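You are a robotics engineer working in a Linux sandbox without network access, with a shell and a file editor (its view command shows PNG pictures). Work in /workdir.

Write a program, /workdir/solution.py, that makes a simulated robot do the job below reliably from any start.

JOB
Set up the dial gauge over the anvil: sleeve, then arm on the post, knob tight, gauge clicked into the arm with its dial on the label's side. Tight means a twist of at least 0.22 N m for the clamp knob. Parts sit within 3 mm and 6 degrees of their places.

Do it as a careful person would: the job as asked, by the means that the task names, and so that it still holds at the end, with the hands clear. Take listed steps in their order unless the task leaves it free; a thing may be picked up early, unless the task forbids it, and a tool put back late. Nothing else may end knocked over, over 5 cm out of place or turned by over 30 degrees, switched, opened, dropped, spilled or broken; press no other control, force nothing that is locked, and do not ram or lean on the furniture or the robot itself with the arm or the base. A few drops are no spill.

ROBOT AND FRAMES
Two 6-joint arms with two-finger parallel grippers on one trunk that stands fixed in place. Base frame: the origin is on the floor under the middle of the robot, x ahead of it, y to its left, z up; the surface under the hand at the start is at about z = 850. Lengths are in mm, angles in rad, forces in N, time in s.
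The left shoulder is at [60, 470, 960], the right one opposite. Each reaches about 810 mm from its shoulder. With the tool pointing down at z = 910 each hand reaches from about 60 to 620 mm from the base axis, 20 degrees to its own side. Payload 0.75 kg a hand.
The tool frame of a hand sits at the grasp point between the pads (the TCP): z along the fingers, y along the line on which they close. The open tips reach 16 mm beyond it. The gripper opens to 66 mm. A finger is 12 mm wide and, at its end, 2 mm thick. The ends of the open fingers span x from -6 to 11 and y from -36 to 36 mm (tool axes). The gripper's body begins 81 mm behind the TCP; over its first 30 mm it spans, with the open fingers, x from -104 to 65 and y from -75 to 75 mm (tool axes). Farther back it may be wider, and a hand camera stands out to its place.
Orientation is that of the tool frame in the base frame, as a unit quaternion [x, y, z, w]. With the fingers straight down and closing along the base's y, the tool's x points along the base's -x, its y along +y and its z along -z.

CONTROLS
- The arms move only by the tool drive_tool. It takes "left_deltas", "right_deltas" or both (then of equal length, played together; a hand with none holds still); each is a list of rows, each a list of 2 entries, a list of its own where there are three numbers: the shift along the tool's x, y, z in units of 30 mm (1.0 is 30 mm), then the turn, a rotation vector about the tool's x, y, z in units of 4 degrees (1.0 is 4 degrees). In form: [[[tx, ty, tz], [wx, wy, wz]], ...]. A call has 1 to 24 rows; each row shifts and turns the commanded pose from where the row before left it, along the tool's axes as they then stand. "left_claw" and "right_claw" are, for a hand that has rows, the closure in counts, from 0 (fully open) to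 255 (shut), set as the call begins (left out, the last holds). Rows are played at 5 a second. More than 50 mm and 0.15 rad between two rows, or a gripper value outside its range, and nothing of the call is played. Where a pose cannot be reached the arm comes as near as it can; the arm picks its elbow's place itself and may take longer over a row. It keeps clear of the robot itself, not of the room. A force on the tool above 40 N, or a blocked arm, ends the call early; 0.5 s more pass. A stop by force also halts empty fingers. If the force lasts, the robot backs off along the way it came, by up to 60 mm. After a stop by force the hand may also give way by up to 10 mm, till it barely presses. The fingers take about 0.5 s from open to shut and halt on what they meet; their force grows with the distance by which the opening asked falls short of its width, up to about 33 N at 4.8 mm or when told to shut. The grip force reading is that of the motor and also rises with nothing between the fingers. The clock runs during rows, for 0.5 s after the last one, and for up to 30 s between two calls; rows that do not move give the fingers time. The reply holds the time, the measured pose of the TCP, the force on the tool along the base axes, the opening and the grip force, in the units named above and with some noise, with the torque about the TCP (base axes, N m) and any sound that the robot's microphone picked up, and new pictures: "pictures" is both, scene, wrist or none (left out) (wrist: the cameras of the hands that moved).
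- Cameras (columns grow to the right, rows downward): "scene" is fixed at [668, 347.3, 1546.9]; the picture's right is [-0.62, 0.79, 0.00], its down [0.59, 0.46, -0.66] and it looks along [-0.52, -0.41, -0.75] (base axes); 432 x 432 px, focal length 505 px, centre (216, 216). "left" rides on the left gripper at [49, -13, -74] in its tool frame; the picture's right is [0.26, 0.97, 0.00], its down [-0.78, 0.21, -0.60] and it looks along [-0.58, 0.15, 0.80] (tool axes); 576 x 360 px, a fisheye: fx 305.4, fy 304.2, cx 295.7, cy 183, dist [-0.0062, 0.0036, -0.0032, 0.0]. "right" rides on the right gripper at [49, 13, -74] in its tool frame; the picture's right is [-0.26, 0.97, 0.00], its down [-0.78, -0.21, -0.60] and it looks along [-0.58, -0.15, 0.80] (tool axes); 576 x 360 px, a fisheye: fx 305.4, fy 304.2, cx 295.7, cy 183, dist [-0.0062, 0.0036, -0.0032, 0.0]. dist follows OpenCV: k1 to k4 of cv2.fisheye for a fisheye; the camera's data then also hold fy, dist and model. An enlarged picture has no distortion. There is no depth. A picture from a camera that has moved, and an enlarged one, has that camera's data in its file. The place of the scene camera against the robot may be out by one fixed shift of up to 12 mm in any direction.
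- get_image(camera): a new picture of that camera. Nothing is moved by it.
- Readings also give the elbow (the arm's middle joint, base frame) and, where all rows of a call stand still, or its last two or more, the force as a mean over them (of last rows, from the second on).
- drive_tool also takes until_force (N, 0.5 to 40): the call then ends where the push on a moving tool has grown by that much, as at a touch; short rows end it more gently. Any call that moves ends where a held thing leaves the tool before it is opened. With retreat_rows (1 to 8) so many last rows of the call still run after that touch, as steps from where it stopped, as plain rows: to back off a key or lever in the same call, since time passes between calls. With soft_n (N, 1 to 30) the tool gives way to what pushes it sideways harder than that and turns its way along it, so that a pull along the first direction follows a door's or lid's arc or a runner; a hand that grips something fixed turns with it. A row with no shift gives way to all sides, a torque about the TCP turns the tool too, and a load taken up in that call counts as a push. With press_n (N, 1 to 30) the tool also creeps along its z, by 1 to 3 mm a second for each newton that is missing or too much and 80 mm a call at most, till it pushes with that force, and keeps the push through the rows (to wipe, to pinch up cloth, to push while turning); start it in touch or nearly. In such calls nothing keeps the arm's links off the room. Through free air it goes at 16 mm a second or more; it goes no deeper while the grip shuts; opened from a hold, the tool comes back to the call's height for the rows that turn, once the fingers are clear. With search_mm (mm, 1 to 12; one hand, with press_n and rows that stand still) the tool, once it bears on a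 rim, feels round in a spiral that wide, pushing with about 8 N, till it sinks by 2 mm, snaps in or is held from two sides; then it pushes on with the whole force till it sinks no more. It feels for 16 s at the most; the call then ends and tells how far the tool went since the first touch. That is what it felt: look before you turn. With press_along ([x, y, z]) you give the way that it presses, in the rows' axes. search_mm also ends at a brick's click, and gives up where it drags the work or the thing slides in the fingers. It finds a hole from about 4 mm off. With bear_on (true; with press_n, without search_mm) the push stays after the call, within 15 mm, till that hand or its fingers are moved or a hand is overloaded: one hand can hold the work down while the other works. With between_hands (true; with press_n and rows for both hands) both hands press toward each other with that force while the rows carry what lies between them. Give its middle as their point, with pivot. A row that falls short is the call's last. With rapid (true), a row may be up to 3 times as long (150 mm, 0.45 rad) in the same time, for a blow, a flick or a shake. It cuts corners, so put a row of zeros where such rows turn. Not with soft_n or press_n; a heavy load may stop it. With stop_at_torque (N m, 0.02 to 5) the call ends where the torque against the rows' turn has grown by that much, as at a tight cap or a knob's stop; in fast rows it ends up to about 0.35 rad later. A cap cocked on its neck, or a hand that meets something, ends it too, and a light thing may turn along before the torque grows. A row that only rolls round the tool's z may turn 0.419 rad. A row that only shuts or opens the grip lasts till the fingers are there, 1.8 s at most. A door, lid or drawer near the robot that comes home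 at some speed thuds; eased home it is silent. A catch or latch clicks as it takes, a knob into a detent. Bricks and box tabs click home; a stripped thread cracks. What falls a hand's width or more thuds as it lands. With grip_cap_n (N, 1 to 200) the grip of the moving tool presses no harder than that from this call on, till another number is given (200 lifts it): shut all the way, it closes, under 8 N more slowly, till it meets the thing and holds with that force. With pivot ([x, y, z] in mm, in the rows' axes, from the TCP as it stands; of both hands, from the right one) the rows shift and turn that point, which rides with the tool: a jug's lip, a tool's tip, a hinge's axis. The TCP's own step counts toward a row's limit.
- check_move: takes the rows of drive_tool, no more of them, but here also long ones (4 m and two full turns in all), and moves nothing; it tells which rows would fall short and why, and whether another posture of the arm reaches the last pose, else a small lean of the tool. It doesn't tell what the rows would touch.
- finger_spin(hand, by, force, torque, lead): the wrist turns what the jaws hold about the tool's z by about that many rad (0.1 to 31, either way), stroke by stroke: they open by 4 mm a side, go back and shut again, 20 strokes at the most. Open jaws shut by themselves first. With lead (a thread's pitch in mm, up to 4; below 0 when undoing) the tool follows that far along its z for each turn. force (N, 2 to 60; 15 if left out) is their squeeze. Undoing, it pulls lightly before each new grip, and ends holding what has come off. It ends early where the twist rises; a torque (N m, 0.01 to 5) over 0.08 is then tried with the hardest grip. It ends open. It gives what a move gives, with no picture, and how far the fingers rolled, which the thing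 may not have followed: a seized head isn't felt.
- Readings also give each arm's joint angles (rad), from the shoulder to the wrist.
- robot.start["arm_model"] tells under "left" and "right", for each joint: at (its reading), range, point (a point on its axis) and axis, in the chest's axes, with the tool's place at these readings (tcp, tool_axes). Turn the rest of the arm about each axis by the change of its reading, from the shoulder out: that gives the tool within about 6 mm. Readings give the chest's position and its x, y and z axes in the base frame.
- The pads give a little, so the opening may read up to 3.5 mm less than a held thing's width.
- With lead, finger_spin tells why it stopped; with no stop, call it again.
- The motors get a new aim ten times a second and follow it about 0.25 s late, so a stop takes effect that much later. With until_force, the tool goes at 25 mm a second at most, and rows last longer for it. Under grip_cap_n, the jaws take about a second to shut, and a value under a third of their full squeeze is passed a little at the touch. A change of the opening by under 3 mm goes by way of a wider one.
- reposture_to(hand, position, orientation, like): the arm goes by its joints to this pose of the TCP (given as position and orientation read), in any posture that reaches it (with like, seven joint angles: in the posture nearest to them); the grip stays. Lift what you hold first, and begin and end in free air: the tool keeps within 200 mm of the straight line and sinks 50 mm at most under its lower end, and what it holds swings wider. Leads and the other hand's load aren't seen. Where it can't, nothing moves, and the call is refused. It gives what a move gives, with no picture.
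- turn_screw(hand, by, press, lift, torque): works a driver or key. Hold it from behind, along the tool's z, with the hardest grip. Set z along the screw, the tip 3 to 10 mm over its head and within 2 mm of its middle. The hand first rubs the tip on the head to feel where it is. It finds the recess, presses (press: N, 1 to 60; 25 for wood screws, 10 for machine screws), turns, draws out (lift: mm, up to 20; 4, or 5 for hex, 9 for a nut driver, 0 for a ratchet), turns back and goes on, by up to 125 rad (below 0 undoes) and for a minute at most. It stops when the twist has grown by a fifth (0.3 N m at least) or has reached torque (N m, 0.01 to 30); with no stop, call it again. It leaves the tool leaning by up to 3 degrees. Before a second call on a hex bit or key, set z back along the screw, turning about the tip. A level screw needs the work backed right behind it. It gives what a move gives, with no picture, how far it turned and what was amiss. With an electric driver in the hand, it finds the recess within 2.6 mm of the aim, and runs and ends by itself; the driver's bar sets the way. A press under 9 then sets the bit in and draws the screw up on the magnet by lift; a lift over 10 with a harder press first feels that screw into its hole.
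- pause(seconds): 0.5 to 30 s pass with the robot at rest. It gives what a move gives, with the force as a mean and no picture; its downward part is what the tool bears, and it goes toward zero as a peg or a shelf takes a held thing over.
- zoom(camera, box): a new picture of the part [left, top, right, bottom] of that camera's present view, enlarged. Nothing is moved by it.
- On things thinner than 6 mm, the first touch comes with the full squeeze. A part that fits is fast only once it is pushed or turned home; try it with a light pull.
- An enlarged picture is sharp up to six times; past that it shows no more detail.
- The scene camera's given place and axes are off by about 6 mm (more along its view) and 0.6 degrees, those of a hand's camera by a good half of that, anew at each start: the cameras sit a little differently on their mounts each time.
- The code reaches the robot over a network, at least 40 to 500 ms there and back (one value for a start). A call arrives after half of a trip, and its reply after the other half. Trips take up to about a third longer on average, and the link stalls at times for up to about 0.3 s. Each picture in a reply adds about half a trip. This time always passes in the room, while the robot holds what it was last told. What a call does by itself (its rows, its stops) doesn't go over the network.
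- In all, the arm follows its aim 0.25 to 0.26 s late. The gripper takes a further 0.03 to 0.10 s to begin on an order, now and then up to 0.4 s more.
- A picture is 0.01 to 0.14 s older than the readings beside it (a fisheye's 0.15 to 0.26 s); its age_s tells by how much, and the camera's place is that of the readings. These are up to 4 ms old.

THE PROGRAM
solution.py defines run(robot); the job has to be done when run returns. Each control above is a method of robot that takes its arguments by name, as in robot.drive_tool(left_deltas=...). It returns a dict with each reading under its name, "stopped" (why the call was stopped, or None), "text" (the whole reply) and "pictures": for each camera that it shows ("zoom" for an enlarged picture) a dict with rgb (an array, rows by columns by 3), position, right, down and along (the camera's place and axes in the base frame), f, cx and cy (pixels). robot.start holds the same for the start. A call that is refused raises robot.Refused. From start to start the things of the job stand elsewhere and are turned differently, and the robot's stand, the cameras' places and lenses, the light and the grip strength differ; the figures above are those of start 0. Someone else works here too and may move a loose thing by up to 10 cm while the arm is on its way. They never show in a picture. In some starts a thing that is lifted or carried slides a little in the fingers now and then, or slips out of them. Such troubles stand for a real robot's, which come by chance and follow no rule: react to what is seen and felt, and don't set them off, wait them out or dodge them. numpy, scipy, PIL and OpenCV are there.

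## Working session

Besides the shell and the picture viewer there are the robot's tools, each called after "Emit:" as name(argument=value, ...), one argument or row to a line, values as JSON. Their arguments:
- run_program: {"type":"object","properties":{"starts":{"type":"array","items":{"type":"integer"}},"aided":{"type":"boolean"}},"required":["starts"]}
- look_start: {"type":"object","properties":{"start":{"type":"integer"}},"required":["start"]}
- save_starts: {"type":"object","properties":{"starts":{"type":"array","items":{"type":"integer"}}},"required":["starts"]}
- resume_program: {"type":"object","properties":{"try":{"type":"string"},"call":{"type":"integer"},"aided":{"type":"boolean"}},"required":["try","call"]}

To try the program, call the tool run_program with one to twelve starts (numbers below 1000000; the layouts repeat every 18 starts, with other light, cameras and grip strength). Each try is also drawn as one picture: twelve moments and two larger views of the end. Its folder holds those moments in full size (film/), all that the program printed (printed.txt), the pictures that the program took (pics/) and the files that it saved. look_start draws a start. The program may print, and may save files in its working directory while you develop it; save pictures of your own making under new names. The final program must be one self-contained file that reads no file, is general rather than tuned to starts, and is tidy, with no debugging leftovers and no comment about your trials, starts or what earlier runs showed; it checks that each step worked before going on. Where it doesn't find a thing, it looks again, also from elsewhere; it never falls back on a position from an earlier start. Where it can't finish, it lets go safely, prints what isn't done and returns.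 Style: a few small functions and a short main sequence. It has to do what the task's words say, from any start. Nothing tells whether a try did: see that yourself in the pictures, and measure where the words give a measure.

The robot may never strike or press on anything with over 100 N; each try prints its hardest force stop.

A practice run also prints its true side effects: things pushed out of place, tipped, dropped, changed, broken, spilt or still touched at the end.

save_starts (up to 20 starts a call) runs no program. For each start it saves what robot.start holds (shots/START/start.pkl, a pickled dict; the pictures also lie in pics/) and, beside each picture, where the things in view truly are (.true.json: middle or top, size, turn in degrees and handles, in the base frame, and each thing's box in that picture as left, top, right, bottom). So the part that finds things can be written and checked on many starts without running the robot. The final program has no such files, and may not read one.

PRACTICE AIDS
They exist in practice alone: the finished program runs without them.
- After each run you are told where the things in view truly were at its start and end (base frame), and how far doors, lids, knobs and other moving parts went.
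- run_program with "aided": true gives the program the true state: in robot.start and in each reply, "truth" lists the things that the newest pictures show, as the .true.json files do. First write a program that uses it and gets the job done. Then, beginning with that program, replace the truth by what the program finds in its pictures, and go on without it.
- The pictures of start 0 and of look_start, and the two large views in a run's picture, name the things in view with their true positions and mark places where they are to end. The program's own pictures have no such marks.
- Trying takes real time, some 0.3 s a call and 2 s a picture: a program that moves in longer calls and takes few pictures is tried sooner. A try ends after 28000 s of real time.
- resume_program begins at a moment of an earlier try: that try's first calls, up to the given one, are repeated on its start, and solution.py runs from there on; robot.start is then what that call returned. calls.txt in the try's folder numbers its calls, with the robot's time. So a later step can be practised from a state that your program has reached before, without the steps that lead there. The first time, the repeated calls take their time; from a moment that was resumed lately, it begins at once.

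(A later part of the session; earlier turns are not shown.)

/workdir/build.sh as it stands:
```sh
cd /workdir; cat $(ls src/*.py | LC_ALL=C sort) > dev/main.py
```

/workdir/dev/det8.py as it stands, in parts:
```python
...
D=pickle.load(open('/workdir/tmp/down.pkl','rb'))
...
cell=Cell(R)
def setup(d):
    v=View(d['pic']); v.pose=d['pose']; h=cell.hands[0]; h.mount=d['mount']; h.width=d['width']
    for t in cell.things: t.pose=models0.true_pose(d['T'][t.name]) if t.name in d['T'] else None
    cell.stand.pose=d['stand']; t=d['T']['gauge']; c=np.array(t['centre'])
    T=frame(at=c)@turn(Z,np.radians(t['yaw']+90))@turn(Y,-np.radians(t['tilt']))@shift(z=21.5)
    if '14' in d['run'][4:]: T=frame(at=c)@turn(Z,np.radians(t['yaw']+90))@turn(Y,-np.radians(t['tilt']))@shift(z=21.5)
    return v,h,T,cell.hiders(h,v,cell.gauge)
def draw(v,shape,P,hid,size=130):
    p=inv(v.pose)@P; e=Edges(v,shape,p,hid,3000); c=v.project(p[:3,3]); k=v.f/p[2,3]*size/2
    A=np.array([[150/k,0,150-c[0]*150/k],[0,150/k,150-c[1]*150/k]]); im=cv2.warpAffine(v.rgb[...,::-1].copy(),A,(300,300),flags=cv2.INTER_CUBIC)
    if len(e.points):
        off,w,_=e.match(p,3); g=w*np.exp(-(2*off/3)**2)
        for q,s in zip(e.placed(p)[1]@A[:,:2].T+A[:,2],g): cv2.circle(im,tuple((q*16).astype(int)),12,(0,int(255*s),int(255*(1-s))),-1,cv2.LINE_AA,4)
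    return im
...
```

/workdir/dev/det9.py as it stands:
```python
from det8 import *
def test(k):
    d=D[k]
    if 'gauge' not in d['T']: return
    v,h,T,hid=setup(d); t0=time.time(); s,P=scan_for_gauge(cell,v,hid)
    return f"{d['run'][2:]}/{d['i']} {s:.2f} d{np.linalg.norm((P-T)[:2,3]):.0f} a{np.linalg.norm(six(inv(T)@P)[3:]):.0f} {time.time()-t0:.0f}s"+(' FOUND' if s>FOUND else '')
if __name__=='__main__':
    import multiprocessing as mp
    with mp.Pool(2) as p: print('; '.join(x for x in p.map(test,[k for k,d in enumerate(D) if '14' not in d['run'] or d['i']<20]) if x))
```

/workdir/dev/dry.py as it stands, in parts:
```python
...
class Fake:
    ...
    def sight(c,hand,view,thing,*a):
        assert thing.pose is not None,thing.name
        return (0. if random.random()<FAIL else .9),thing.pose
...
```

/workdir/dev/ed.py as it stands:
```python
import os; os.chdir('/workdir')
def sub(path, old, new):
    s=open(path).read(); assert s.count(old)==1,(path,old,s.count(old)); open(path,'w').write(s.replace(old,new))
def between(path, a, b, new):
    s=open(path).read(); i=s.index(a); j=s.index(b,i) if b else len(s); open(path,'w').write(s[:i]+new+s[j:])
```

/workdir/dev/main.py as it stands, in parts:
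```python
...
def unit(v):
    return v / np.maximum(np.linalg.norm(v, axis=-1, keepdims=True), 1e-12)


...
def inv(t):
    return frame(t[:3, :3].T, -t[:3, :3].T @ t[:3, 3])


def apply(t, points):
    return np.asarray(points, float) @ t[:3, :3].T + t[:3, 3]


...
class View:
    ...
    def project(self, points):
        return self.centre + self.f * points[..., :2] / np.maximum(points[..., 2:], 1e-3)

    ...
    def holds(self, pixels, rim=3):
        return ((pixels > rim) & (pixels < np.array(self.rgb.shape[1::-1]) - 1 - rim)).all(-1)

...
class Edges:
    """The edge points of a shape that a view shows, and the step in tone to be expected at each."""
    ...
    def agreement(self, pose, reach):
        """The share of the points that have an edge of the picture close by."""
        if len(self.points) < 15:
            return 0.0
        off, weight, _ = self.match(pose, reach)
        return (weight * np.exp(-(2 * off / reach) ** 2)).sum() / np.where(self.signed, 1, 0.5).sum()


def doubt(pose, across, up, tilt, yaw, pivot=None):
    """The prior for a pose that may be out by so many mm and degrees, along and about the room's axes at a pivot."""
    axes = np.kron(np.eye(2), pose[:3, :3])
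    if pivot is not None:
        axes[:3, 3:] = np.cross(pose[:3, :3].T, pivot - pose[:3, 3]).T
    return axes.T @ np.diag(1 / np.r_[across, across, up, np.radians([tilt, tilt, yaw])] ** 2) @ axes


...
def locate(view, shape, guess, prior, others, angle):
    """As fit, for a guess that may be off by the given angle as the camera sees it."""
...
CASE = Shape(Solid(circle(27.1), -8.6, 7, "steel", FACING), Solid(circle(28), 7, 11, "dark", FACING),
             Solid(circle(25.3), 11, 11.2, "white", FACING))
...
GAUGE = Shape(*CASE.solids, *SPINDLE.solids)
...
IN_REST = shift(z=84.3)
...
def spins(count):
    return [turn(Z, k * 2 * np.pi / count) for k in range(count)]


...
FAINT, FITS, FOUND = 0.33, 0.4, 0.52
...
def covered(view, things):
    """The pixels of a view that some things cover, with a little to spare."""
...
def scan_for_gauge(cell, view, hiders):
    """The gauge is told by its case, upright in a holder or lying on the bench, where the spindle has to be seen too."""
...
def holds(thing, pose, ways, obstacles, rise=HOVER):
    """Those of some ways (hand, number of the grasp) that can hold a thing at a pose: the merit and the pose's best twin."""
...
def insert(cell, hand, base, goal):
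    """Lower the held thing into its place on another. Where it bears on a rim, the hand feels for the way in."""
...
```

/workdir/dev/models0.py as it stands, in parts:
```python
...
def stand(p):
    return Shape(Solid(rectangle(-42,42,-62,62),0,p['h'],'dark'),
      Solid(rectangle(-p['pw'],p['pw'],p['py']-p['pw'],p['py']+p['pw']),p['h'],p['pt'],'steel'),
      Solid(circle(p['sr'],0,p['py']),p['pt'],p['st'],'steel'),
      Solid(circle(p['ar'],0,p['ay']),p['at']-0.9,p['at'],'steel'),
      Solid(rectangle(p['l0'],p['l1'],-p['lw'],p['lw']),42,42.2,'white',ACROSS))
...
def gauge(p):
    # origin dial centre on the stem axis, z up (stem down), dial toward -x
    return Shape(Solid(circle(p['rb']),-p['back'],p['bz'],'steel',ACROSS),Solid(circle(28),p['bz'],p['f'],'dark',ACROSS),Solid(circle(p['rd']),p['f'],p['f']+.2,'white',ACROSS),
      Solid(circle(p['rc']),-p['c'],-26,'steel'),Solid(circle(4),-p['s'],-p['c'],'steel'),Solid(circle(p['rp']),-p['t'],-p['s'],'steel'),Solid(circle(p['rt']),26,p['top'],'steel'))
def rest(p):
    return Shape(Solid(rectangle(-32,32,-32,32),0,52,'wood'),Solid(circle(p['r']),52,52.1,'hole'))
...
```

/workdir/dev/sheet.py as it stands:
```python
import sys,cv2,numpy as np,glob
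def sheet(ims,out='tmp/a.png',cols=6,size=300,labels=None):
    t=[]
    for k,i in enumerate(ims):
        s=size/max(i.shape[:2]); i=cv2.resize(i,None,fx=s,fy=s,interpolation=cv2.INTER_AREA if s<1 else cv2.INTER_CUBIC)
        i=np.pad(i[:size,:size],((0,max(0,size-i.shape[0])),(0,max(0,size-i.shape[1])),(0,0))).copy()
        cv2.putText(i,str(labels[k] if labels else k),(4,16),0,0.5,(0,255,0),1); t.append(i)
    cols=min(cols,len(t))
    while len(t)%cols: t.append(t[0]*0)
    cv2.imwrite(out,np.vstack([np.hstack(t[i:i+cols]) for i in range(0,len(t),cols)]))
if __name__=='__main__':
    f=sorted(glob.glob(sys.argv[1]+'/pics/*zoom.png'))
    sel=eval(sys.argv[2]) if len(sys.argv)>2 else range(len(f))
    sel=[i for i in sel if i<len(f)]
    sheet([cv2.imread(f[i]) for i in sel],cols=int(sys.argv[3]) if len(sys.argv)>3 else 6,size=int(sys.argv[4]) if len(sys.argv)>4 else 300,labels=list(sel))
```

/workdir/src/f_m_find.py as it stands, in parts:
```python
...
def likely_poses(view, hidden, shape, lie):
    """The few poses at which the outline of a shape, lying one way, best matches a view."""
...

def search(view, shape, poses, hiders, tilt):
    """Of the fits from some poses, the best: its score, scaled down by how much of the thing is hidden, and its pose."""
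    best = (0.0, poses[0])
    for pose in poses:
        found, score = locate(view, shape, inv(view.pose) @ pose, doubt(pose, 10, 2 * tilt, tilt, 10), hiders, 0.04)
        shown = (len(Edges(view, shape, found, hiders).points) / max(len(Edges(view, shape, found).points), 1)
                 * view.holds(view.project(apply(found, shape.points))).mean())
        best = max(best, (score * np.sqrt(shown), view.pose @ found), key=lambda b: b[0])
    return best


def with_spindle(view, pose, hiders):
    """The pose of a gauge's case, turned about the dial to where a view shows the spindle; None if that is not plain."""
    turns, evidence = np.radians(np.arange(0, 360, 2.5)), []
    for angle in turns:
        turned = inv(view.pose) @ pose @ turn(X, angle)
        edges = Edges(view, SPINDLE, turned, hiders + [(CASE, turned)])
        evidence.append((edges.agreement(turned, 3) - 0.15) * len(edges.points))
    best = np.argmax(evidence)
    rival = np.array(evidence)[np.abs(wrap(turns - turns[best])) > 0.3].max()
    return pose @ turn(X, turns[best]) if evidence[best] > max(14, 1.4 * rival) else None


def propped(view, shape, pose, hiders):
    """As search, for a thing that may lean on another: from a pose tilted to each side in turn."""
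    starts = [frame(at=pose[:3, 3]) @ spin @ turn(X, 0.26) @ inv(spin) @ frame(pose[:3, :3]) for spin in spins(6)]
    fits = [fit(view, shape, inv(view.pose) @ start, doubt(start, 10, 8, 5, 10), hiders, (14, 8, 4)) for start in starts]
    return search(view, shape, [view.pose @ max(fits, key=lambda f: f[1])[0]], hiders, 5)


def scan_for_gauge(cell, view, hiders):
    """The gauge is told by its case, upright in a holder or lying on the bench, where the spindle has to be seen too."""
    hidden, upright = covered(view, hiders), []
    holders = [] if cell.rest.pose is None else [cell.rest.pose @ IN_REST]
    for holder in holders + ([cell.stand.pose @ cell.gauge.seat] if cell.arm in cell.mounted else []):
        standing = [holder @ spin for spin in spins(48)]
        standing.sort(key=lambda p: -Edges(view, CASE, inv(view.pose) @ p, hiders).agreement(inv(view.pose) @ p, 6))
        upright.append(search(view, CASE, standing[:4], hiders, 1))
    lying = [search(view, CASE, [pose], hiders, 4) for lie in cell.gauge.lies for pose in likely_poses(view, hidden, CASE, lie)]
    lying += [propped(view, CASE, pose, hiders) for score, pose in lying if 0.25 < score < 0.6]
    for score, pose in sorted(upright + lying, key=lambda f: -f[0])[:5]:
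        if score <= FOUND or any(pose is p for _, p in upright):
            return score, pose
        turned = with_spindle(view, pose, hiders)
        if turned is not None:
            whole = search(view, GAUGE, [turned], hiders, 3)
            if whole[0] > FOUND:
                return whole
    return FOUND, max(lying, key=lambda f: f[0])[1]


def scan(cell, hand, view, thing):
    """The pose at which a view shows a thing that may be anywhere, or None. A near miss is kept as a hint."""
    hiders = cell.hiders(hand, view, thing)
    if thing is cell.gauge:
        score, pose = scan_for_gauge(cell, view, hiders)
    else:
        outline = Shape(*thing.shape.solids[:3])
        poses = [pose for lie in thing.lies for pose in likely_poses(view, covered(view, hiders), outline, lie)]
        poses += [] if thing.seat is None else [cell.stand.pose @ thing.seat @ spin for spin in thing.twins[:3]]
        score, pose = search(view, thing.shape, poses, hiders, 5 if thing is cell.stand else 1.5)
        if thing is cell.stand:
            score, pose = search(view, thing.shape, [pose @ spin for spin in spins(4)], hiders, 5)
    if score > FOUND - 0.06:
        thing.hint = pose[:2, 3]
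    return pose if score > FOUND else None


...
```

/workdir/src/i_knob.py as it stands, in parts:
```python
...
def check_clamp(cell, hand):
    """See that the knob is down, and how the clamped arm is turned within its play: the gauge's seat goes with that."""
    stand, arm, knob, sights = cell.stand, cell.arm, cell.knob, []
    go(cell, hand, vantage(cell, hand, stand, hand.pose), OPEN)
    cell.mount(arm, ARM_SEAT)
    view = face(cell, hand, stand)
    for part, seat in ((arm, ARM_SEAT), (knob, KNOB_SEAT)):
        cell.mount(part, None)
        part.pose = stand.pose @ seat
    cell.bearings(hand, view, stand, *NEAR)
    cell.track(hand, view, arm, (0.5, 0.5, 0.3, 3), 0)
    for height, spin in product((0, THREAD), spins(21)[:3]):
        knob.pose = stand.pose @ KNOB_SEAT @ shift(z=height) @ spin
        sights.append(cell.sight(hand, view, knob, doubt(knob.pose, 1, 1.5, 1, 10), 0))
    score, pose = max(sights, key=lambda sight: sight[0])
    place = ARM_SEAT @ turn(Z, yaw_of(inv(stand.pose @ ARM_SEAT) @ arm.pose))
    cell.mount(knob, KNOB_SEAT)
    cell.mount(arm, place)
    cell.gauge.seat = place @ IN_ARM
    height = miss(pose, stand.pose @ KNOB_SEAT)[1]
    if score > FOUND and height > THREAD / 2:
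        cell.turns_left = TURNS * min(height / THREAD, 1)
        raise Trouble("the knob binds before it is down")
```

```bash
cd /workdir; export OMP_NUM_THREADS=1 OPENBLAS_NUM_THREADS=1
cat > dev/det10.py <<'E'
from det8 import *
want=[('030_start0',95),('029_start0',38),('029_start0',48),('021_start18',11),('021_start18',49),('030_start0',5),('030_start0',48),('030_start0',79),('030_start14',13),('030_start14',5)]
def test(k):
    d=D[k]; v,h,T,hid=setup(d); s,P=scan_for_gauge(cell,v,hid); p=inv(v.pose)@P
    return f"{d['run']}/{d['i']} {s:.2f} at {P[:3,3]} n {P[:3,0]*57} pts {len(Edges(v,GAUGE,p,hid).points)} of {len(Edges(v,GAUGE,p).points)} dist {p[2,3]:.0f}",draw(v,GAUGE,P,hid,160),f"{d['run'][2:]} {d['i']}"
if __name__=='__main__':
    import multiprocessing as mp
    with mp.Pool(2) as p: r=p.map(test,[k for k,d in enumerate(D) if (d['run'],d['i']) in want])
    for x in r: print(x[0])
    sheet([x[1] for x in r],out='/workdir/tmp/a.png',cols=5,size=280,labels=[x[2] for x in r])
E
python3 dev/det10.py
```

```text
030_start0/5 0.60 at [305.2 -34.8 870.1] n [16.4 -3.1 54.5] pts 323 of 342 dist 259
030_start0/48 0.64 at [306.7 -36.2 867.5] n [19.3  1.3 53.6] pts 308 of 361 dist 325
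030_start0/79 0.59 at [307.0 -34.8 866.5] n [19.2  2.1 53.6] pts 263 of 336 dist 301
030_start0/95 0.55 at [576.6 -32.8 861.8] n [ 0.9 38.3 42.2] pts 343 of 343 dist 409
029_start0/38 0.60 at [ 606.4 -102.1  871.5] n [ -0.6  25.9 -50.8] pts 387 of 387 dist 609
029_start0/48 0.70 at [ 620.1 -113.3  860.9] n [29.2  0.1 48.9] pts 372 of 372 dist 538
030_start14/5 0.50 at [516.8  94.3 867.1] n [22.0  2.6 52.5] pts 221 of 316 dist 334
030_start14/13 0.74 at [ 497.2 -122.7  862.1] n [ 3.9 -2.3 56.8] pts 323 of 332 dist 325
021_start18/11 0.53 at [579.5 371.2 853.2] n [29.4  3.3 48.7] pts 352 of 352 dist 444
021_start18/49 0.67 at [587.3 -24.6 841.8] n [ 0.1 41.4 39.1] pts 399 of 399 dist 441
```

View /workdir/tmp/a.png

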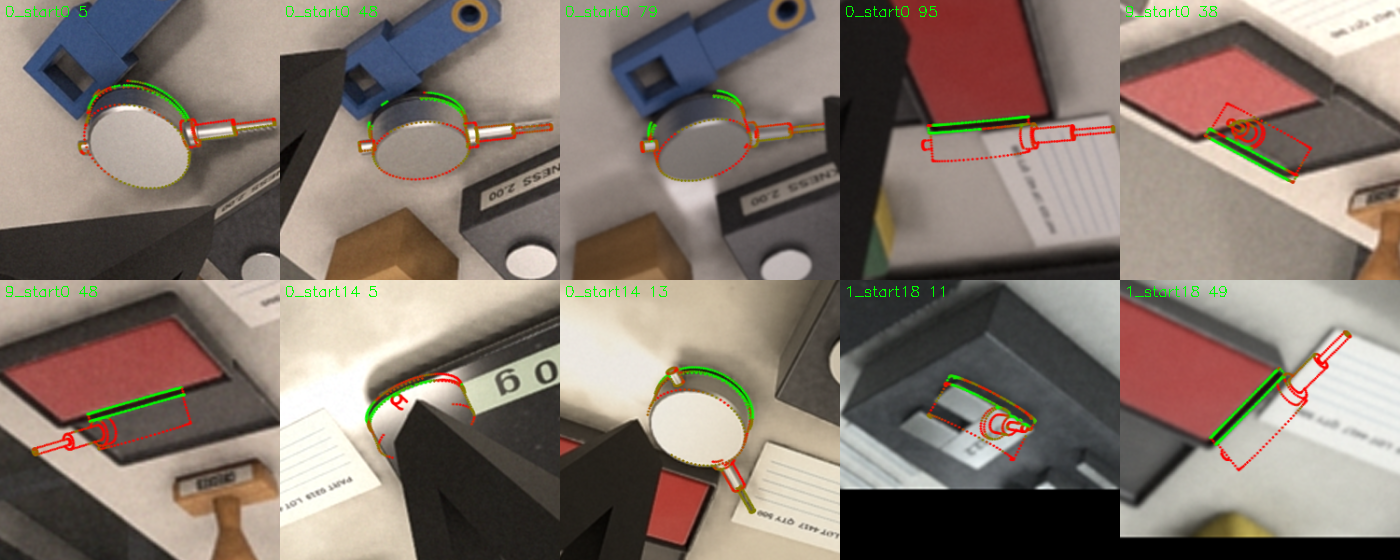

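```bash
cd /workdir; export OMP_NUM_THREADS=1 OPENBLAS_NUM_THREADS=1
python3 - <<'E'
import sys; sys.path.insert(0,'dev')
from ed import *
between('src/f_m_find.py','def scan_for_gauge','def scan(cell','''def scan_holders(cell, view, hiders):
    """As search, for the gauge upright in its rest or in the arm."""
    holders = [] if cell.rest.pose is None else [cell.rest.pose @ IN_REST]
    holders += [cell.stand.pose @ cell.gauge.seat] if cell.arm in cell.mounted else []
    sights = [(0.0, np.eye(4))]
    for holder in holders:
        standing = [inv(view.pose) @ holder @ spin for spin in spins(48)]
        standing.sort(key=lambda p: -Edges(view, CASE, p, hiders).agreement(p, 6))
        sights.append(search(view, CASE, [view.pose @ p for p in standing[:4]], hiders, 1))
    return best_of(sights)


def scan_for_gauge(cell, view, hiders):
    """As search, for the gauge anywhere. On the bench it is told by its case, not seen edge-on, and then by its spindle."""
    hidden, upright = covered(view, hiders), scan_holders(cell, view, hiders)
    cases = [search(view, CASE, [pose], hiders, 4) for lie in cell.gauge.lies for pose in likely_poses(view, hidden, CASE, lie)]
    cases += [propped(view, CASE, pose, hiders) for score, pose in cases if 0.25 < score < 0.6]
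    cases = [(score, pose) for score, pose in cases
             if abs(pose[2, 0]) > 0.88 and abs(pose[:3, 0] @ unit((pose - view.pose)[:3, 3])) > 0.45]
    for score, pose in sorted(cases, key=lambda case: -case[0])[:4]:
        turned = with_spindle(view, pose, hiders) if score > max(FOUND, upright[0]) else None
        whole = (0.0, pose) if turned is None else search(view, GAUGE, [turned], hiders, 3)
        if whole[0] > FOUND:
            return whole
    return best_of([upright] + [(min(score, FOUND - 0.01 / score), pose) for score, pose in cases if score])


''')
sub('src/f_m_find.py','''    return search(view, shape, [view.pose @ max(fits, key=lambda f: f[1])[0]], hiders, 5)''','''    return search(view, shape, [view.pose @ max(fits, key=lambda f: f[1])[0]], hiders, 5)''')
between('src/f_m_find.py','def search(','def with_spindle','''def best_of(sights):
    return max(sights, key=lambda sight: sight[0])


def search(view, shape, poses, hiders, tilt):
    """Of the fits from some poses, the best: its score, scaled down by how much of the thing is hidden, and its pose."""
    sights = []
    for pose in poses:
        found, score = locate(view, shape, inv(view.pose) @ pose, doubt(pose, 10, 2 * tilt, tilt, 10), hiders, 0.04)
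        shown = (len(Edges(view, shape, found, hiders).points) / max(len(Edges(view, shape, found).points), 1)
                 * view.holds(view.project(apply(found, shape.points))).mean())
        sights.append((score * np.sqrt(shown), view.pose @ found))
    return best_of(sights)


''')
sub('src/i_knob.py','max(sights, key=lambda sight: sight[0])','best_of(sights)')
E
sh build.sh; time python3 dev/det9.py | tr ';' '\n' | grep -v " 0.[0-3][0-9] \| 0.4[0-5] " | tr '\n' ';'; time python3 dev/dry.py '[0,14,10,16]' 0.02
```

```text
0_start0/5 0.60 d1 a18 10s FOUND; 0_start0/10 0.50 d2 a63 11s; 0_start0/15 0.61 d1 a18 11s FOUND; 0_start0/48 0.64 d3 a16 13s FOUND; 0_start0/53 0.46 d0 a62 9s; 0_start0/63 0.50 d1 a63 9s; 0_start0/66 0.48 d0 a46 12s; 0_start0/71 0.61 d1 a18 8s FOUND; 0_start0/79 0.59 d2 a16 12s FOUND; 0_start0/82 0.48 d2 a49 10s; 0_start0/90 0.50 d360 a64 12s; 9_start0/5 0.61 d1 a19 10s FOUND; 9_start0/10 0.51 d2 a64 13s; 9_start0/15 0.58 d1 a18 11s FOUND; 9_start0/48 0.66 d2 a16 14s FOUND; 9_start0/63 0.49 d1 a60 9s; 9_start0/66 0.50 d1 a59 10s; 9_start0/91 0.49 d360 a69 9s; 0_start14/5 0.51 d0 a45 10s; 0_start14/13 0.74 d1 a5 12s FOUND; 0_start14/18 0.68 d1 a1 11s FOUND; 1_start18/20 0.48 d362 a61 7s; 1_start18/29 0.48 d359 a59 7s; 1_start18/58 0.50 d2 a61 6s;0: 350 calls 699s cpu 23 turned 6.08 sleeve on the post. arm on the post. knob on its stud. knob tight. gauge clicked into the arm. 
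14: 343 calls 676s cpu 14 turned 6.08 sleeve on the post. arm on the post. knob on its stud. knob tight. gauge clicked into the arm. 
10: 470 calls 902s cpu 29 turned 6.08 sleeve on the post. Trying again: the arm cannot be lined up. arm on the post. knob on its stud. Trying again: the stand is not seen under the knob. knob tight. gauge clicked into the arm. 
16: 301 calls 598s cpu 15 turned 6.08 sleeve on the post. arm on the post. knob on its stud. knob tight. gauge clicked into the arm. 
real	4m46.329s
user	8m44.113s
sys	0m11.064s

real	0m43.068s
user	1m20.589s
sys	0m0.136s
```

```bash
cd /workdir; rm -rf runs/029_* runs/02[3-7]_*; cat solution.py
```

```text
import sys; sys.path.insert(0,'/workdir/dev')
import devrun, main
def run(robot):
    main.run(devrun.hook(robot))
```

Emit:
run_program(
  starts=[36,50,52,46,39,44,45,47,49,53,43,38],
  aided=true,
)

```text
start 36: the program ran to its end; ended at 827 s after 435 calls; force stops 0; side effects: none; picture: runs/031_start36/film.png
truly, at the start (base frame, mm): height sleeve middle [428.0, 208.0, 867.0], turned 160.0 degrees; gauge arm middle [261.0, -9.0, 859.0], turned 92.0 degrees; clamp knob middle [412.0, 142.0, 863.0], turned -36.0 degrees; dial gauge middle [317.0, -16.0, 865.0], turned -33.0 degrees; gauge stand middle [405.0, 15.0, 902.0], turned -90.0 degrees; gauge rest middle [390.0, -120.0, 876.0], turned -90.0 degrees; parts scale tare button middle [514.0, 145.0, 869.0], slid to -0.0 (shut 0.0, open 2.0); gap gauge middle [550.0, 348.0, 882.0], turned -82.0 degrees; gauge block middle [520.0, 420.0, 884.0], turned -90.0 degrees; lot card middle [535.0, 35.0, 851.0], turned -86.0 degrees; granite surface plate middle [550.0, 380.0, 865.0], turned -90.0 degrees; gauge block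 middle [547.0, 420.0, 884.0], turned -87.0 degrees; gauge block middle [574.0, 420.0, 884.0], turned -84.0 degrees; parts scale middle [600.0, 200.0, 859.0], turned -90.0 degrees; ink pad middle [600.0, -100.0, 858.0], turned -90.0 degrees; short shim middle [645.0, 364.0, 851.0], turned -93.0 degrees
truly, at the end (base frame, mm): height sleeve middle [400.0, 57.0, 907.0], turned 166.0 degrees; gauge arm middle [400.0, 24.0, 934.0], turned -90.0 degrees; clamp knob middle [400.0, 58.0, 956.0], turned 56.0 degrees; dial gauge middle [400.0, -14.0, 954.0], turned -91.0 degrees; gauge block middle [520.0, 420.0, 884.0], turned -90.0 degrees; gauge rest middle [392.0, -122.0, 876.0], turned -90.0 degrees; gauge block middle [547.0, 420.0, 884.0], turned -87.0 degrees; gap gauge middle [550.0, 348.0, 882.0], turned -82.0 degrees; granite surface plate middle [550.0, 380.0, 865.0], turned -90.0 degrees; gauge block middle [574.0, 420.0, 884.0], turned -84.0 degrees; parts scale tare button middle [514.0, 145.0, 869.0], slid to -0.0 (shut 0.0, open 2.0)
truly, parts that move: parts scale tare button slides from 0 (shut) to 2 (open) mm: -0 at the start, -0 to -0 on the way, -0 at the end
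Done: sleeve on the post.
Done: arm on the post.
Done: knob on its stud.
Done: knob tight.
Done: gauge clicked into the arm.

start 50: the program ran to its end; ended at 906 s after 542 calls; force stops 0; side effects: none; picture: runs/031_start50/film.png
truly, at the start (base frame, mm): height sleeve middle [281.0, -139.0, 867.0], turned -2.0 degrees; gauge arm middle [274.0, -48.0, 859.0], turned -176.0 degrees; clamp knob middle [354.0, 111.0, 863.0], turned 106.0 degrees; dial gauge middle [513.0, -107.0, 860.0], turned -45.0 degrees; gauge rest middle [353.0, -174.0, 876.0], turned -84.0 degrees; gauge stand middle [405.0, -35.0, 902.0], turned -90.0 degrees; parts scale tare button middle [514.0, 95.0, 869.0], slid to -0.0 (shut 0.0, open 2.0); lot card middle [535.0, -15.0, 851.0], turned -86.0 degrees; gap gauge middle [550.0, 298.0, 882.0], turned -82.0 degrees; parts scale middle [600.0, 150.0, 859.0], turned -90.0 degrees; ink pad middle [611.0, -148.0, 858.0], turned -87.0 degrees; granite surface plate middle [550.0, 330.0, 865.0], turned -90.0 degrees; gauge block middle [574.0, 370.0, 884.0], turned -84.0 degrees
truly, at the end (base frame, mm): height sleeve middle [437.0, 31.0, 907.0], turned 157.0 degrees; gauge arm middle [441.0, -3.0, 934.0], turned -82.0 degrees; clamp knob middle [437.0, 30.0, 956.0], turned -16.0 degrees; dial gauge middle [513.0, -107.0, 860.0], turned -45.0 degrees; gauge rest middle [353.0, -174.0, 876.0], turned -84.0 degrees; gap gauge middle [550.0, 298.0, 882.0], turned -82.0 degrees; granite surface plate middle [550.0, 330.0, 865.0], turned -90.0 degrees; gauge block middle [574.0, 370.0, 884.0], turned -84.0 degrees
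truly, parts that move: parts scale tare button slides from 0 (shut) to 2 (open) mm: -0 at the start, -0 to -0 on the way, -0 at the end
Done: sleeve on the post.
Done: arm on the post.
Done: knob on its stud.
Trying again: the stand is not seen under the knob.
Trying again: the stand is not seen under the knob.
Trying again: the left hand was stopped: stopped in row 1 (left hand): the held thing left the tool; the commanded pose is now the measured one.
Trying again: the left hand was stopped: stopped in row 1 (left hand): the held thing left the tool; the commanded pose is now the measured one.
Trying again: the left hand was stopped: stopped in row 1 (left hand): the held thing left the tool; the commanded pose is now the measured one.
Trying again: the left hand was stopped: stopped in row 1 (left hand): the held thing left the tool; the commanded pose is now the measured one.
Trying again: the fingers missed the knob.
Trying again: the left hand was stopped: stopped in row 1 (left hand): the held thing left the tool; the commanded pose is now the measured one.
Giving up, too many mishaps. Not done: knob tight, gauge clicked into the arm.

start 52: the program ran to its end; ended at 1310 s after 550 calls; force stops 0; side effects: none; picture: runs/031_start52/film.png
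truly, at the start (base frame, mm): height sleeve middle [304.0, -161.0, 867.0], turned 75.0 degrees; gauge arm middle [349.0, 173.0, 859.0], turned 95.0 degrees; clamp knob middle [249.0, -76.0, 863.0], turned 127.0 degrees; dial gauge middle [417.0, -231.0, 913.0], turned -55.0 degrees; gauge rest middle [417.0, -230.0, 876.0], turned -55.0 degrees; gauge stand middle [405.0, -85.0, 902.0], turned -90.0 degrees; parts scale tare button middle [514.0, 45.0, 869.0], slid to -0.0 (shut 0.0, open 2.0); ink pad middle [600.0, -200.0, 858.0], turned -90.0 degrees; lot card middle [535.0, -65.0, 851.0], turned -86.0 degrees; gap gauge middle [550.0, 248.0, 882.0], turned -82.0 degrees; parts scale middle [600.0, 100.0, 859.0], turned -90.0 degrees; granite surface plate middle [550.0, 280.0, 865.0], turned -90.0 degrees; gauge block middle [547.0, 320.0, 884.0], turned -87.0 degrees; rubber stamp middle [730.0, -210.0, 889.0], turned -90.0 degrees; gauge block middle [574.0, 320.0, 884.0], turned -84.0 degrees; sponge middle [700.0, -70.0, 866.0]
truly, at the end (base frame, mm): height sleeve middle [406.0, -44.0, 908.0], turned 138.0 degrees; gauge arm middle [404.0, -77.0, 934.0], turned -92.0 degrees; clamp knob middle [405.0, -44.0, 956.0], turned 99.0 degrees; dial gauge middle [402.0, -116.0, 953.0], turned -93.0 degrees; gauge rest middle [417.0, -232.0, 876.0], turned -55.0 degrees; gauge block middle [520.0, 320.0, 884.0], turned -90.0 degrees; gauge block middle [547.0, 320.0, 884.0], turned -87.0 degrees; gap gauge middle [550.0, 248.0, 882.0], turned -82.0 degrees; granite surface plate middle [550.0, 280.0, 865.0], turned -90.0 degrees; gauge block middle [574.0, 320.0, 884.0], turned -84.0 degrees; gauge stand middle [404.0, -82.0, 902.0], turned -92.0 degrees
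truly, parts that move: parts scale tare button slides from 0 (shut) to 2 (open) mm: -0 at the start, -0 to -0 on the way, -0 at the end
Trying again: the sleeve is not where it was.
Done: sleeve on the post.
Done: arm on the post.
Done: knob on its stud.
Done: knob tight.
Done: gauge clicked into the arm.

start 46: the program ran to its end; ended at 978 s after 510 calls; force stops 0; side effects: none; picture: runs/031_start46/film.png
truly, at the start (base frame, mm): height sleeve middle [328.0, 149.0, 867.0], turned 77.0 degrees; gauge arm middle [334.0, 22.0, 859.0], turned 116.0 degrees; clamp knob middle [315.0, -122.0, 863.0], turned -39.0 degrees; dial gauge middle [444.0, 102.0, 860.0], turned -144.0 degrees; gauge rest middle [440.0, -170.0, 876.0], turned -90.0 degrees; gauge stand middle [455.0, -35.0, 902.0], turned -90.0 degrees; parts scale tare button middle [564.0, 95.0, 869.0], slid to -0.0 (shut 0.0, open 2.0); gap gauge middle [600.0, 298.0, 882.0], turned -82.0 degrees; lot card middle [585.0, -15.0, 851.0], turned -86.0 degrees; gauge block middle [570.0, 370.0, 884.0], turned -90.0 degrees; granite surface plate middle [600.0, 330.0, 865.0], turned -90.0 degrees; gauge block middle [597.0, 370.0, 884.0], turned -87.0 degrees; parts scale middle [650.0, 150.0, 859.0], turned -90.0 degrees; ink pad middle [650.0, -150.0, 858.0], turned -90.0 degrees; gauge block middle [624.0, 370.0, 884.0], turned -84.0 degrees
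truly, at the end (base frame, mm): height sleeve middle [455.0, 3.0, 907.0], turned -180.0 degrees; gauge arm middle [456.0, -30.0, 934.0], turned -89.0 degrees; clamp knob middle [455.0, 3.0, 956.0], turned -77.0 degrees; dial gauge middle [456.0, -69.0, 953.0], turned -90.0 degrees; gauge rest middle [440.0, -170.0, 876.0], turned -90.0 degrees; gauge block middle [570.0, 370.0, 884.0], turned -90.0 degrees; gauge block middle [597.0, 370.0, 884.0], turned -87.0 degrees; gap gauge middle [600.0, 298.0, 882.0], turned -82.0 degrees; granite surface plate middle [600.0, 330.0, 865.0], turned -90.0 degrees; gauge block middle [624.0, 370.0, 884.0], turned -84.0 degrees
truly, parts that move: parts scale tare button slides from 0 (shut) to 2 (open) mm: -0 at the start, -0 to -0 on the way, -0 at the end
Done: sleeve on the post.
Done: arm on the post.
Done: knob on its stud.
Done: knob tight.
Done: gauge clicked into the arm.

start 39: the program ran to its end; ended at 770 s after 417 calls; force stops 0; side effects: none; picture: runs/031_start39/film.png
truly, at the start (base frame, mm): height sleeve middle [303.0, 123.0, 867.0], turned -44.0 degrees; gauge arm middle [293.0, -30.0, 859.0], turned -143.0 degrees; clamp knob middle [264.0, -169.0, 863.0], turned -110.0 degrees; dial gauge middle [365.0, -149.0, 860.0], turned 155.0 degrees; gauge rest middle [430.0, -175.0, 876.0], turned -97.0 degrees; gauge stand middle [405.0, -35.0, 902.0], turned -90.0 degrees; parts scale tare button middle [514.0, 95.0, 869.0], slid to -0.0 (shut 0.0, open 2.0); ink pad middle [600.0, -150.0, 858.0], turned -90.0 degrees; lot card middle [535.0, -15.0, 851.0], turned -86.0 degrees; parts scale middle [600.0, 150.0, 859.0], turned -90.0 degrees; gap gauge middle [550.0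, 298.0, 882.0], turned -82.0 degrees; rubber stamp middle [730.0, -160.0, 889.0], turned -90.0 degrees; granite surface plate middle [550.0, 330.0, 865.0], turned -90.0 degrees; gauge block middle [520.0, 370.0, 884.0], turned -90.0 degrees
truly, at the end (base frame, mm): height sleeve middle [405.0, 10.0, 907.0], turned 63.0 degrees; gauge arm middle [405.0, -25.0, 934.0], turned -89.0 degrees; clamp knob middle [405.0, 9.0, 956.0], turned 102.0 degrees; dial gauge middle [406.0, -63.0, 954.0], turned -86.0 degrees; gauge block middle [520.0, 370.0, 884.0], turned -90.0 degrees; gauge rest middle [430.0, -175.0, 876.0], turned -97.0 degrees; gauge block middle [547.0, 370.0, 884.0], turned -87.0 degrees; gap gauge middle [550.0, 298.0, 882.0], turned -82.0 degrees; granite surface plate middle [550.0, 330.0, 865.0], turned -90.0 degrees; gauge block middle [574.0, 370.0, 884.0], turned -84.0 degrees; gauge stand middle [407.0, -29.0, 902.0], turned -86.0 degrees
truly, parts that move: parts scale tare button slides from 0 (shut) to 2 (open) mm: -0 at the start, -0 to -0 on the way, -0 at the end
Done: sleeve on the post.
Done: arm on the post.
Done: knob on its stud.
Done: knob tight.
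Done: gauge clicked into the arm.

start 44: the program ran to its end; ended at 995 s after 545 calls; force stops 0; side effects: none; picture: runs/031_start44/film.png
truly, at the start (base frame, mm): height sleeve middle [314.0, 16.0, 867.0], turned 78.0 degrees; gauge arm middle [396.0, 79.0, 859.0], turned 10.0 degrees; clamp knob middle [341.0, -137.0, 863.0], turned -159.0 degrees; dial gauge middle [487.0, -197.0, 860.0], turned -55.0 degrees; gauge rest middle [440.0, -170.0, 876.0], turned -90.0 degrees; gauge stand middle [455.0, -35.0, 902.0], turned -90.0 degrees; parts scale tare button middle [564.0, 95.0, 869.0], slid to -0.0 (shut 0.0, open 2.0); ink pad middle [650.0, -150.0, 858.0], turned -90.0 degrees; lot card middle [585.0, -15.0, 851.0], turned -86.0 degrees; parts scale middle [650.0, 150.0, 859.0], turned -90.0 degrees; gap gauge middle [600.0, 298.0, 882.0], turned -82.0 degrees
truly, at the end (base frame, mm): height sleeve middle [456.0, 12.0, 907.0], turned 144.0 degrees; gauge arm middle [457.0, -22.0, 934.0], turned -88.0 degrees; clamp knob middle [456.0, 11.0, 956.0], turned 40.0 degrees; dial gauge middle [458.0, -61.0, 954.0], turned -89.0 degrees; gauge rest middle [440.0, -170.0, 876.0], turned -90.0 degrees; gap gauge middle [600.0, 298.0, 882.0], turned -82.0 degrees; granite surface plate middle [600.0, 330.0, 865.0], turned -90.0 degrees
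truly, parts that move: parts scale tare button slides from 0 (shut) to 2 (open) mm: -0 at the start, -0 to -0 on the way, -0 at the end
Done: sleeve on the post.
Trying again: the stand is not where it was.
Done: arm on the post.
Done: knob on its stud.
Done: knob tight.
Done: gauge clicked into the arm.

start 45: the program ran to its end; ended at 387 s after 151 calls; force stops 0; side effects: none; picture: runs/031_start45/film.png
truly, at the start (base frame, mm): height sleeve middle [310.0, 141.0, 867.0], turned -173.0 degrees; gauge arm middle [450.0, 275.0, 859.0], turned 109.0 degrees; clamp knob middle [322.0, 68.0, 863.0], turned -80.0 degrees; dial gauge middle [365.0, -13.0, 860.0], turned -91.0 degrees; gauge rest middle [440.0, -70.0, 876.0], turned -90.0 degrees; gauge stand middle [455.0, 65.0, 902.0], turned -90.0 degrees; parts scale tare button middle [564.0, 195.0, 869.0], slid to -0.0 (shut 0.0, open 2.0); gap gauge middle [600.0, 398.0, 882.0], turned -82.0 degrees; gauge block middle [570.0, 470.0, 884.0], turned -90.0 degrees; granite surface plate middle [600.0, 430.0, 865.0], turned -90.0 degrees; gauge block middle [597.0, 470.0, 884.0], turned -87.0 degrees; parts scale middle [650.0, 250.0, 859.0], turned -90.0 degrees; lot card middle [585.0, 85.0, 851.0], turned -86.0 degrees; gauge block middle [624.0, 470.0, 884.0], turned -84.0 degrees; ink pad middle [650.0, -50.0, 858.0], turned -90.0 degrees; short shim middle [695.0, 414.0, 851.0], turned -93.0 degrees
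truly, at the end (base frame, mm): height sleeve middle [292.0, 202.0, 867.0], turned -160.0 degrees; gauge arm middle [450.0, 275.0, 859.0], turned 109.0 degrees; clamp knob middle [322.0, 68.0, 863.0], turned -80.0 degrees; dial gauge middle [365.0, -13.0, 860.0], turned -91.0 degrees; gauge block middle [570.0, 470.0, 884.0], turned -90.0 degrees; gap gauge middle [600.0, 398.0, 882.0], turned -82.0 degrees; gauge block middle [597.0, 470.0, 884.0], turned -87.0 degrees; gauge rest middle [440.0, -70.0, 876.0], turned -90.0 degrees; granite surface plate middle [600.0, 430.0, 865.0], turned -90.0 degrees; parts scale tare button middle [564.0, 195.0, 869.0], slid to -0.0 (shut 0.0, open 2.0); gauge stand middle [455.0, 65.0, 902.0], turned -90.0 degrees; gauge block middle [624.0, 470.0, 884.0], turned -84.0 degrees
truly, parts that move: parts scale tare button slides from 0 (shut) to 2 (open) mm: -0 at the start, -0 to -0 on the way, -0 at the end
Trying again: the sleeve slipped out of the left hand.
Giving up, the sleeve was not found. Not done: sleeve on the post, arm on the post, knob on its stud, knob tight, gauge clicked into the arm.

start 47: the program ran to its end; ended at 726 s after 351 calls; force stops 0; side effects: none; picture: runs/031_start47/film.png
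truly, at the start (base frame, mm): height sleeve middle [427.0, 196.0, 867.0], turned 167.0 degrees; gauge arm middle [268.0, -18.0, 859.0], turned 88.0 degrees; clamp knob middle [319.0, -136.0, 863.0], turned 53.0 degrees; dial gauge middle [374.0, 37.0, 860.0], turned -102.0 degrees; gauge stand middle [405.0, -85.0, 902.0], turned -90.0 degrees; gauge rest middle [390.0, -220.0, 876.0], turned -90.0 degrees; parts scale tare button middle [514.0, 45.0, 869.0], slid to -0.0 (shut 0.0, open 2.0); lot card middle [535.0, -65.0, 851.0], turned -86.0 degrees; gap gauge middle [550.0, 248.0, 882.0], turned -82.0 degrees; gauge block middle [520.0, 320.0, 884.0], turned -90.0 degrees; ink pad middle [600.0, -200.0, 858.0], turned -90.0 degrees; granite surface plate middle [550.0, 280.0, 865.0], turned -90.0 degrees; parts scale middle [600.0, 100.0, 859.0], turned -90.0 degrees; gauge block middle [547.0, 320.0, 884.0], turned -87.0 degrees; gauge block middle [574.0, 320.0, 884.0], turned -84.0 degrees
truly, at the end (base frame, mm): height sleeve middle [406.0, -46.0, 907.0], turned 32.0 degrees; gauge arm middle [403.0, -79.0, 934.0], turned -94.0 degrees; clamp knob middle [406.0, -45.0, 956.0], turned -134.0 degrees; dial gauge middle [279.0, 78.0, 860.0], turned 122.0 degrees; gauge rest middle [390.0, -220.0, 876.0], turned -90.0 degrees; gauge block middle [520.0, 320.0, 884.0], turned -90.0 degrees; gauge block middle [547.0, 320.0, 884.0], turned -87.0 degrees; gauge stand middle [405.0, -83.0, 902.0], turned -92.0 degrees; gap gauge middle [550.0, 248.0, 882.0], turned -82.0 degrees; granite surface plate middle [550.0, 280.0, 865.0], turned -90.0 degrees; gauge block middle [574.0, 320.0, 884.0], turned -84.0 degrees
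truly, parts that move: parts scale tare button slides from 0 (shut) to 2 (open) mm: -0 at the start, -0 to -0 on the way, -0 at the end
Trying again: the sleeve is not where it was.
Done: sleeve on the post.
Done: arm on the post.
Done: knob on its stud.
Done: knob tight.
Giving up, neither hand can take the gauge. Not done: gauge clicked into the arm.

start 49: the program ran to its end; ended at 393 s after 160 calls; force stops 0; side effects: none; picture: runs/031_start49/film.png
truly, at the start (base frame, mm): height sleeve middle [342.0, -127.0, 867.0], turned 42.0 degrees; gauge arm middle [400.0, 247.0, 859.0], turned -129.0 degrees; clamp knob middle [393.0, 131.0, 863.0], turned 169.0 degrees; dial gauge middle [334.0, 6.0, 860.0], turned -153.0 degrees; gauge stand middle [455.0, -35.0, 902.0], turned -90.0 degrees; gauge rest middle [440.0, -170.0, 876.0], turned -90.0 degrees; parts scale tare button middle [564.0, 95.0, 869.0], slid to -0.0 (shut 0.0, open 2.0); gap gauge middle [600.0, 298.0, 882.0], turned -82.0 degrees; gauge block middle [570.0, 370.0, 884.0], turned -90.0 degrees; lot card middle [585.0, -15.0, 851.0], turned -86.0 degrees; granite surface plate middle [600.0, 330.0, 865.0], turned -90.0 degrees; gauge block middle [597.0, 370.0, 884.0], turned -87.0 degrees; parts scale middle [650.0, 150.0, 859.0], turned -90.0 degrees; gauge block middle [624.0, 370.0, 884.0], turned -84.0 degrees; ink pad middle [650.0, -150.0, 858.0], turned -90.0 degrees
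truly, at the end (base frame, mm): height sleeve middle [336.0, -157.0, 867.0], turned -28.0 degrees; gauge arm middle [400.0, 247.0, 859.0], turned -129.0 degrees; clamp knob middle [393.0, 131.0, 863.0], turned 169.0 degrees; dial gauge middle [334.0, 6.0, 860.0], turned -153.0 degrees; gauge rest middle [440.0, -170.0, 876.0], turned -90.0 degrees; gauge block middle [570.0, 370.0, 884.0], turned -90.0 degrees; gauge block middle [597.0, 370.0, 884.0], turned -87.0 degrees; gap gauge middle [600.0, 298.0, 882.0], turned -82.0 degrees; granite surface plate middle [600.0, 330.0, 865.0], turned -90.0 degrees; gauge block middle [624.0, 370.0, 884.0], turned -84.0 degrees
truly, parts that move: parts scale tare button slides from 0 (shut) to 2 (open) mm: -0 at the start, -0 to -0 on the way, -0 at the end
Trying again: the sleeve slipped out of the right hand.
Giving up, the sleeve was not found. Not done: sleeve on the post, arm on the post, knob on its stud, knob tight, gauge clicked into the arm.

start 53: the program ran to its end; ended at 911 s after 441 calls; force stops 0; side effects: none; picture: runs/031_start53/film.png
truly, at the start (base frame, mm): height sleeve middle [478.0, 66.0, 867.0], turned -24.0 degrees; gauge arm middle [379.0, 95.0, 859.0], turned 3.0 degrees; clamp knob middle [318.0, -33.0, 863.0], turned -24.0 degrees; dial gauge middle [288.0, -216.0, 860.0], turned -86.0 degrees; gauge rest middle [440.0, -220.0, 876.0], turned -90.0 degrees; gauge stand middle [455.0, -85.0, 902.0], turned -90.0 degrees; parts scale tare button middle [564.0, 45.0, 869.0], slid to -0.0 (shut 0.0, open 2.0); lot card middle [585.0, -65.0, 851.0], turned -86.0 degrees; gap gauge middle [600.0, 248.0, 882.0], turned -82.0 degrees; ink pad middle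 [650.0, -200.0, 858.0], turned -90.0 degrees; gauge block middle [570.0, 320.0, 884.0], turned -90.0 degrees; parts scale middle [650.0, 100.0, 859.0], turned -90.0 degrees; granite surface plate middle [600.0, 280.0, 865.0], turned -90.0 degrees; gauge block middle [597.0, 320.0, 884.0], turned -87.0 degrees
truly, at the end (base frame, mm): height sleeve middle [455.0, -46.0, 907.0], turned -109.0 degrees; gauge arm middle [454.0, -79.0, 934.0], turned -91.0 degrees; clamp knob middle [455.0, -46.0, 956.0], turned -80.0 degrees; dial gauge middle [453.0, -118.0, 953.0], turned -90.0 degrees; gauge rest middle [440.0, -220.0, 876.0], turned -90.0 degrees; gauge block middle [570.0, 320.0, 884.0], turned -90.0 degrees; gauge block middle [597.0, 320.0, 884.0], turned -87.0 degrees; gauge stand middle [455.0, -84.0, 902.0], turned -89.0 degrees; gap gauge middle [600.0, 248.0, 882.0], turned -82.0 degrees; granite surface plate middle [600.0, 280.0, 865.0], turned -90.0 degrees; gauge block middle [624.0, 320.0, 884.0], turned -84.0 degrees
truly, parts that move: parts scale tare button slides from 0 (shut) to 2 (open) mm: -0 at the start, -0 to -0 on the way, -0 at the end
Done: sleeve on the post.
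Done: arm on the post.
Done: knob on its stud.
Done: knob tight.
Done: gauge clicked into the arm.

start 43: the program ran to its end; ended at 1194 s after 563 calls; force stops 0; side effects: none; picture: runs/031_start43/film.png
truly, at the start (base frame, mm): height sleeve middle [354.0, 181.0, 867.0], turned -174.0 degrees; gauge arm middle [297.0, 1.0, 859.0], turned 87.0 degrees; clamp knob middle [284.0, -133.0, 863.0], turned 158.0 degrees; dial gauge middle [266.0, 93.0, 860.0], turned 108.0 degrees; gauge rest middle [402.0, -134.0, 876.0], turned -114.0 degrees; gauge stand middle [405.0, 15.0, 902.0], turned -90.0 degrees; parts scale tare button middle [514.0, 145.0, 869.0], slid to -0.0 (shut 0.0, open 2.0); lot card middle [535.0, 35.0, 851.0], turned -86.0 degrees; ink pad middle [600.0, -100.0, 858.0], turned -90.0 degrees; parts scale middle [600.0, 200.0, 859.0], turned -90.0 degrees; gap gauge middle [550.0, 348.0, 882.0], turned -82.0 degrees; granite surface plate middle [550.0, 380.0, 865.0], turned -90.0 degrees
truly, at the end (base frame, mm): height sleeve middle [401.0, 55.0, 907.0], turned 137.0 degrees; gauge arm middle [401.0, 22.0, 934.0], turned -90.0 degrees; clamp knob middle [401.0, 55.0, 956.0], turned -170.0 degrees; dial gauge middle [257.0, -102.0, 860.0], turned -6.0 degrees; gauge rest middle [402.0, -134.0, 876.0], turned -114.0 degrees; gap gauge middle [550.0, 348.0, 882.0], turned -82.0 degrees; granite surface plate middle [550.0, 380.0, 865.0], turned -90.0 degrees; parts scale tare button middle [514.0, 145.0, 869.0], slid to -0.0 (shut 0.0, open 2.0)
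truly, parts that move: parts scale tare button slides from 0 (shut) to 2 (open) mm: -0 at the start, -0 to -0 on the way, -0 at the end
Done: sleeve on the post.
Trying again: the arm is not where it was.
Trying again: the arm slipped out of the left hand.
Done: arm on the post.
Done: knob on its stud.
Done: knob tight.
Trying again: the gauge does not go in.
Giving up, neither hand can take the gauge. Not done: gauge clicked into the arm.

start 38: the program ran to its end; ended at 760 s after 411 calls; force stops 0; side effects: none; picture: runs/031_start38/film.png
truly, at the start (base frame, mm): height sleeve middle [304.0, 110.0, 867.0], turned -25.0 degrees; gauge arm middle [285.0, 21.0, 859.0], turned 20.0 degrees; clamp knob middle [261.0, -82.0, 863.0], turned -175.0 degrees; dial gauge middle [330.0, -111.0, 860.0], turned -179.0 degrees; gauge rest middle [390.0, -220.0, 876.0], turned -90.0 degrees; gauge stand middle [405.0, -85.0, 902.0], turned -90.0 degrees; parts scale tare button middle [514.0, 45.0, 869.0], slid to -0.0 (shut 0.0, open 2.0); gap gauge middle [550.0, 248.0, 882.0], turned -82.0 degrees; gauge block middle [520.0, 320.0, 884.0], turned -90.0 degrees; lot card middle [535.0, -65.0, 851.0], turned -86.0 degrees; granite surface plate middle [550.0, 280.0, 865.0], turned -90.0 degrees; parts scale middle [600.0, 100.0, 859.0], turned -90.0 degrees; ink pad middle [600.0, -200.0, 858.0], turned -90.0 degrees; gauge block middle [547.0, 320.0, 884.0], turned -87.0 degrees; gauge block middle [574.0, 320.0, 884.0], turned -84.0 degrees
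truly, at the end (base frame, mm): height sleeve middle [404.0, -44.0, 907.0], turned -111.0 degrees; gauge arm middle [401.0, -77.0, 934.0], turned -96.0 degrees; clamp knob middle [404.0, -43.0, 956.0], turned 126.0 degrees; dial gauge middle [396.0, -115.0, 954.0], turned -95.0 degrees; gauge rest middle [390.0, -220.0, 876.0], turned -90.0 degrees; gauge block middle [520.0, 320.0, 884.0], turned -90.0 degrees; gauge block middle [547.0, 320.0, 884.0], turned -87.0 degrees; gap gauge middle [550.0, 248.0, 882.0], turned -82.0 degrees; granite surface plate middle [550.0, 280.0, 865.0], turned -90.0 degrees; gauge block middle [574.0, 320.0, 884.0], turned -84.0 degrees; gauge stand middle [402.0, -81.0, 902.0], turned -93.0 degrees
truly, parts that move: parts scale tare button slides from 0 (shut) to 2 (open) mm: -0 at the start, -0 to -0 on the way, -0 at the end
Done: sleeve on the post.
Done: arm on the post.
Done: knob on its stud.
Done: knob tight.
Done: gauge clicked into the arm.
```

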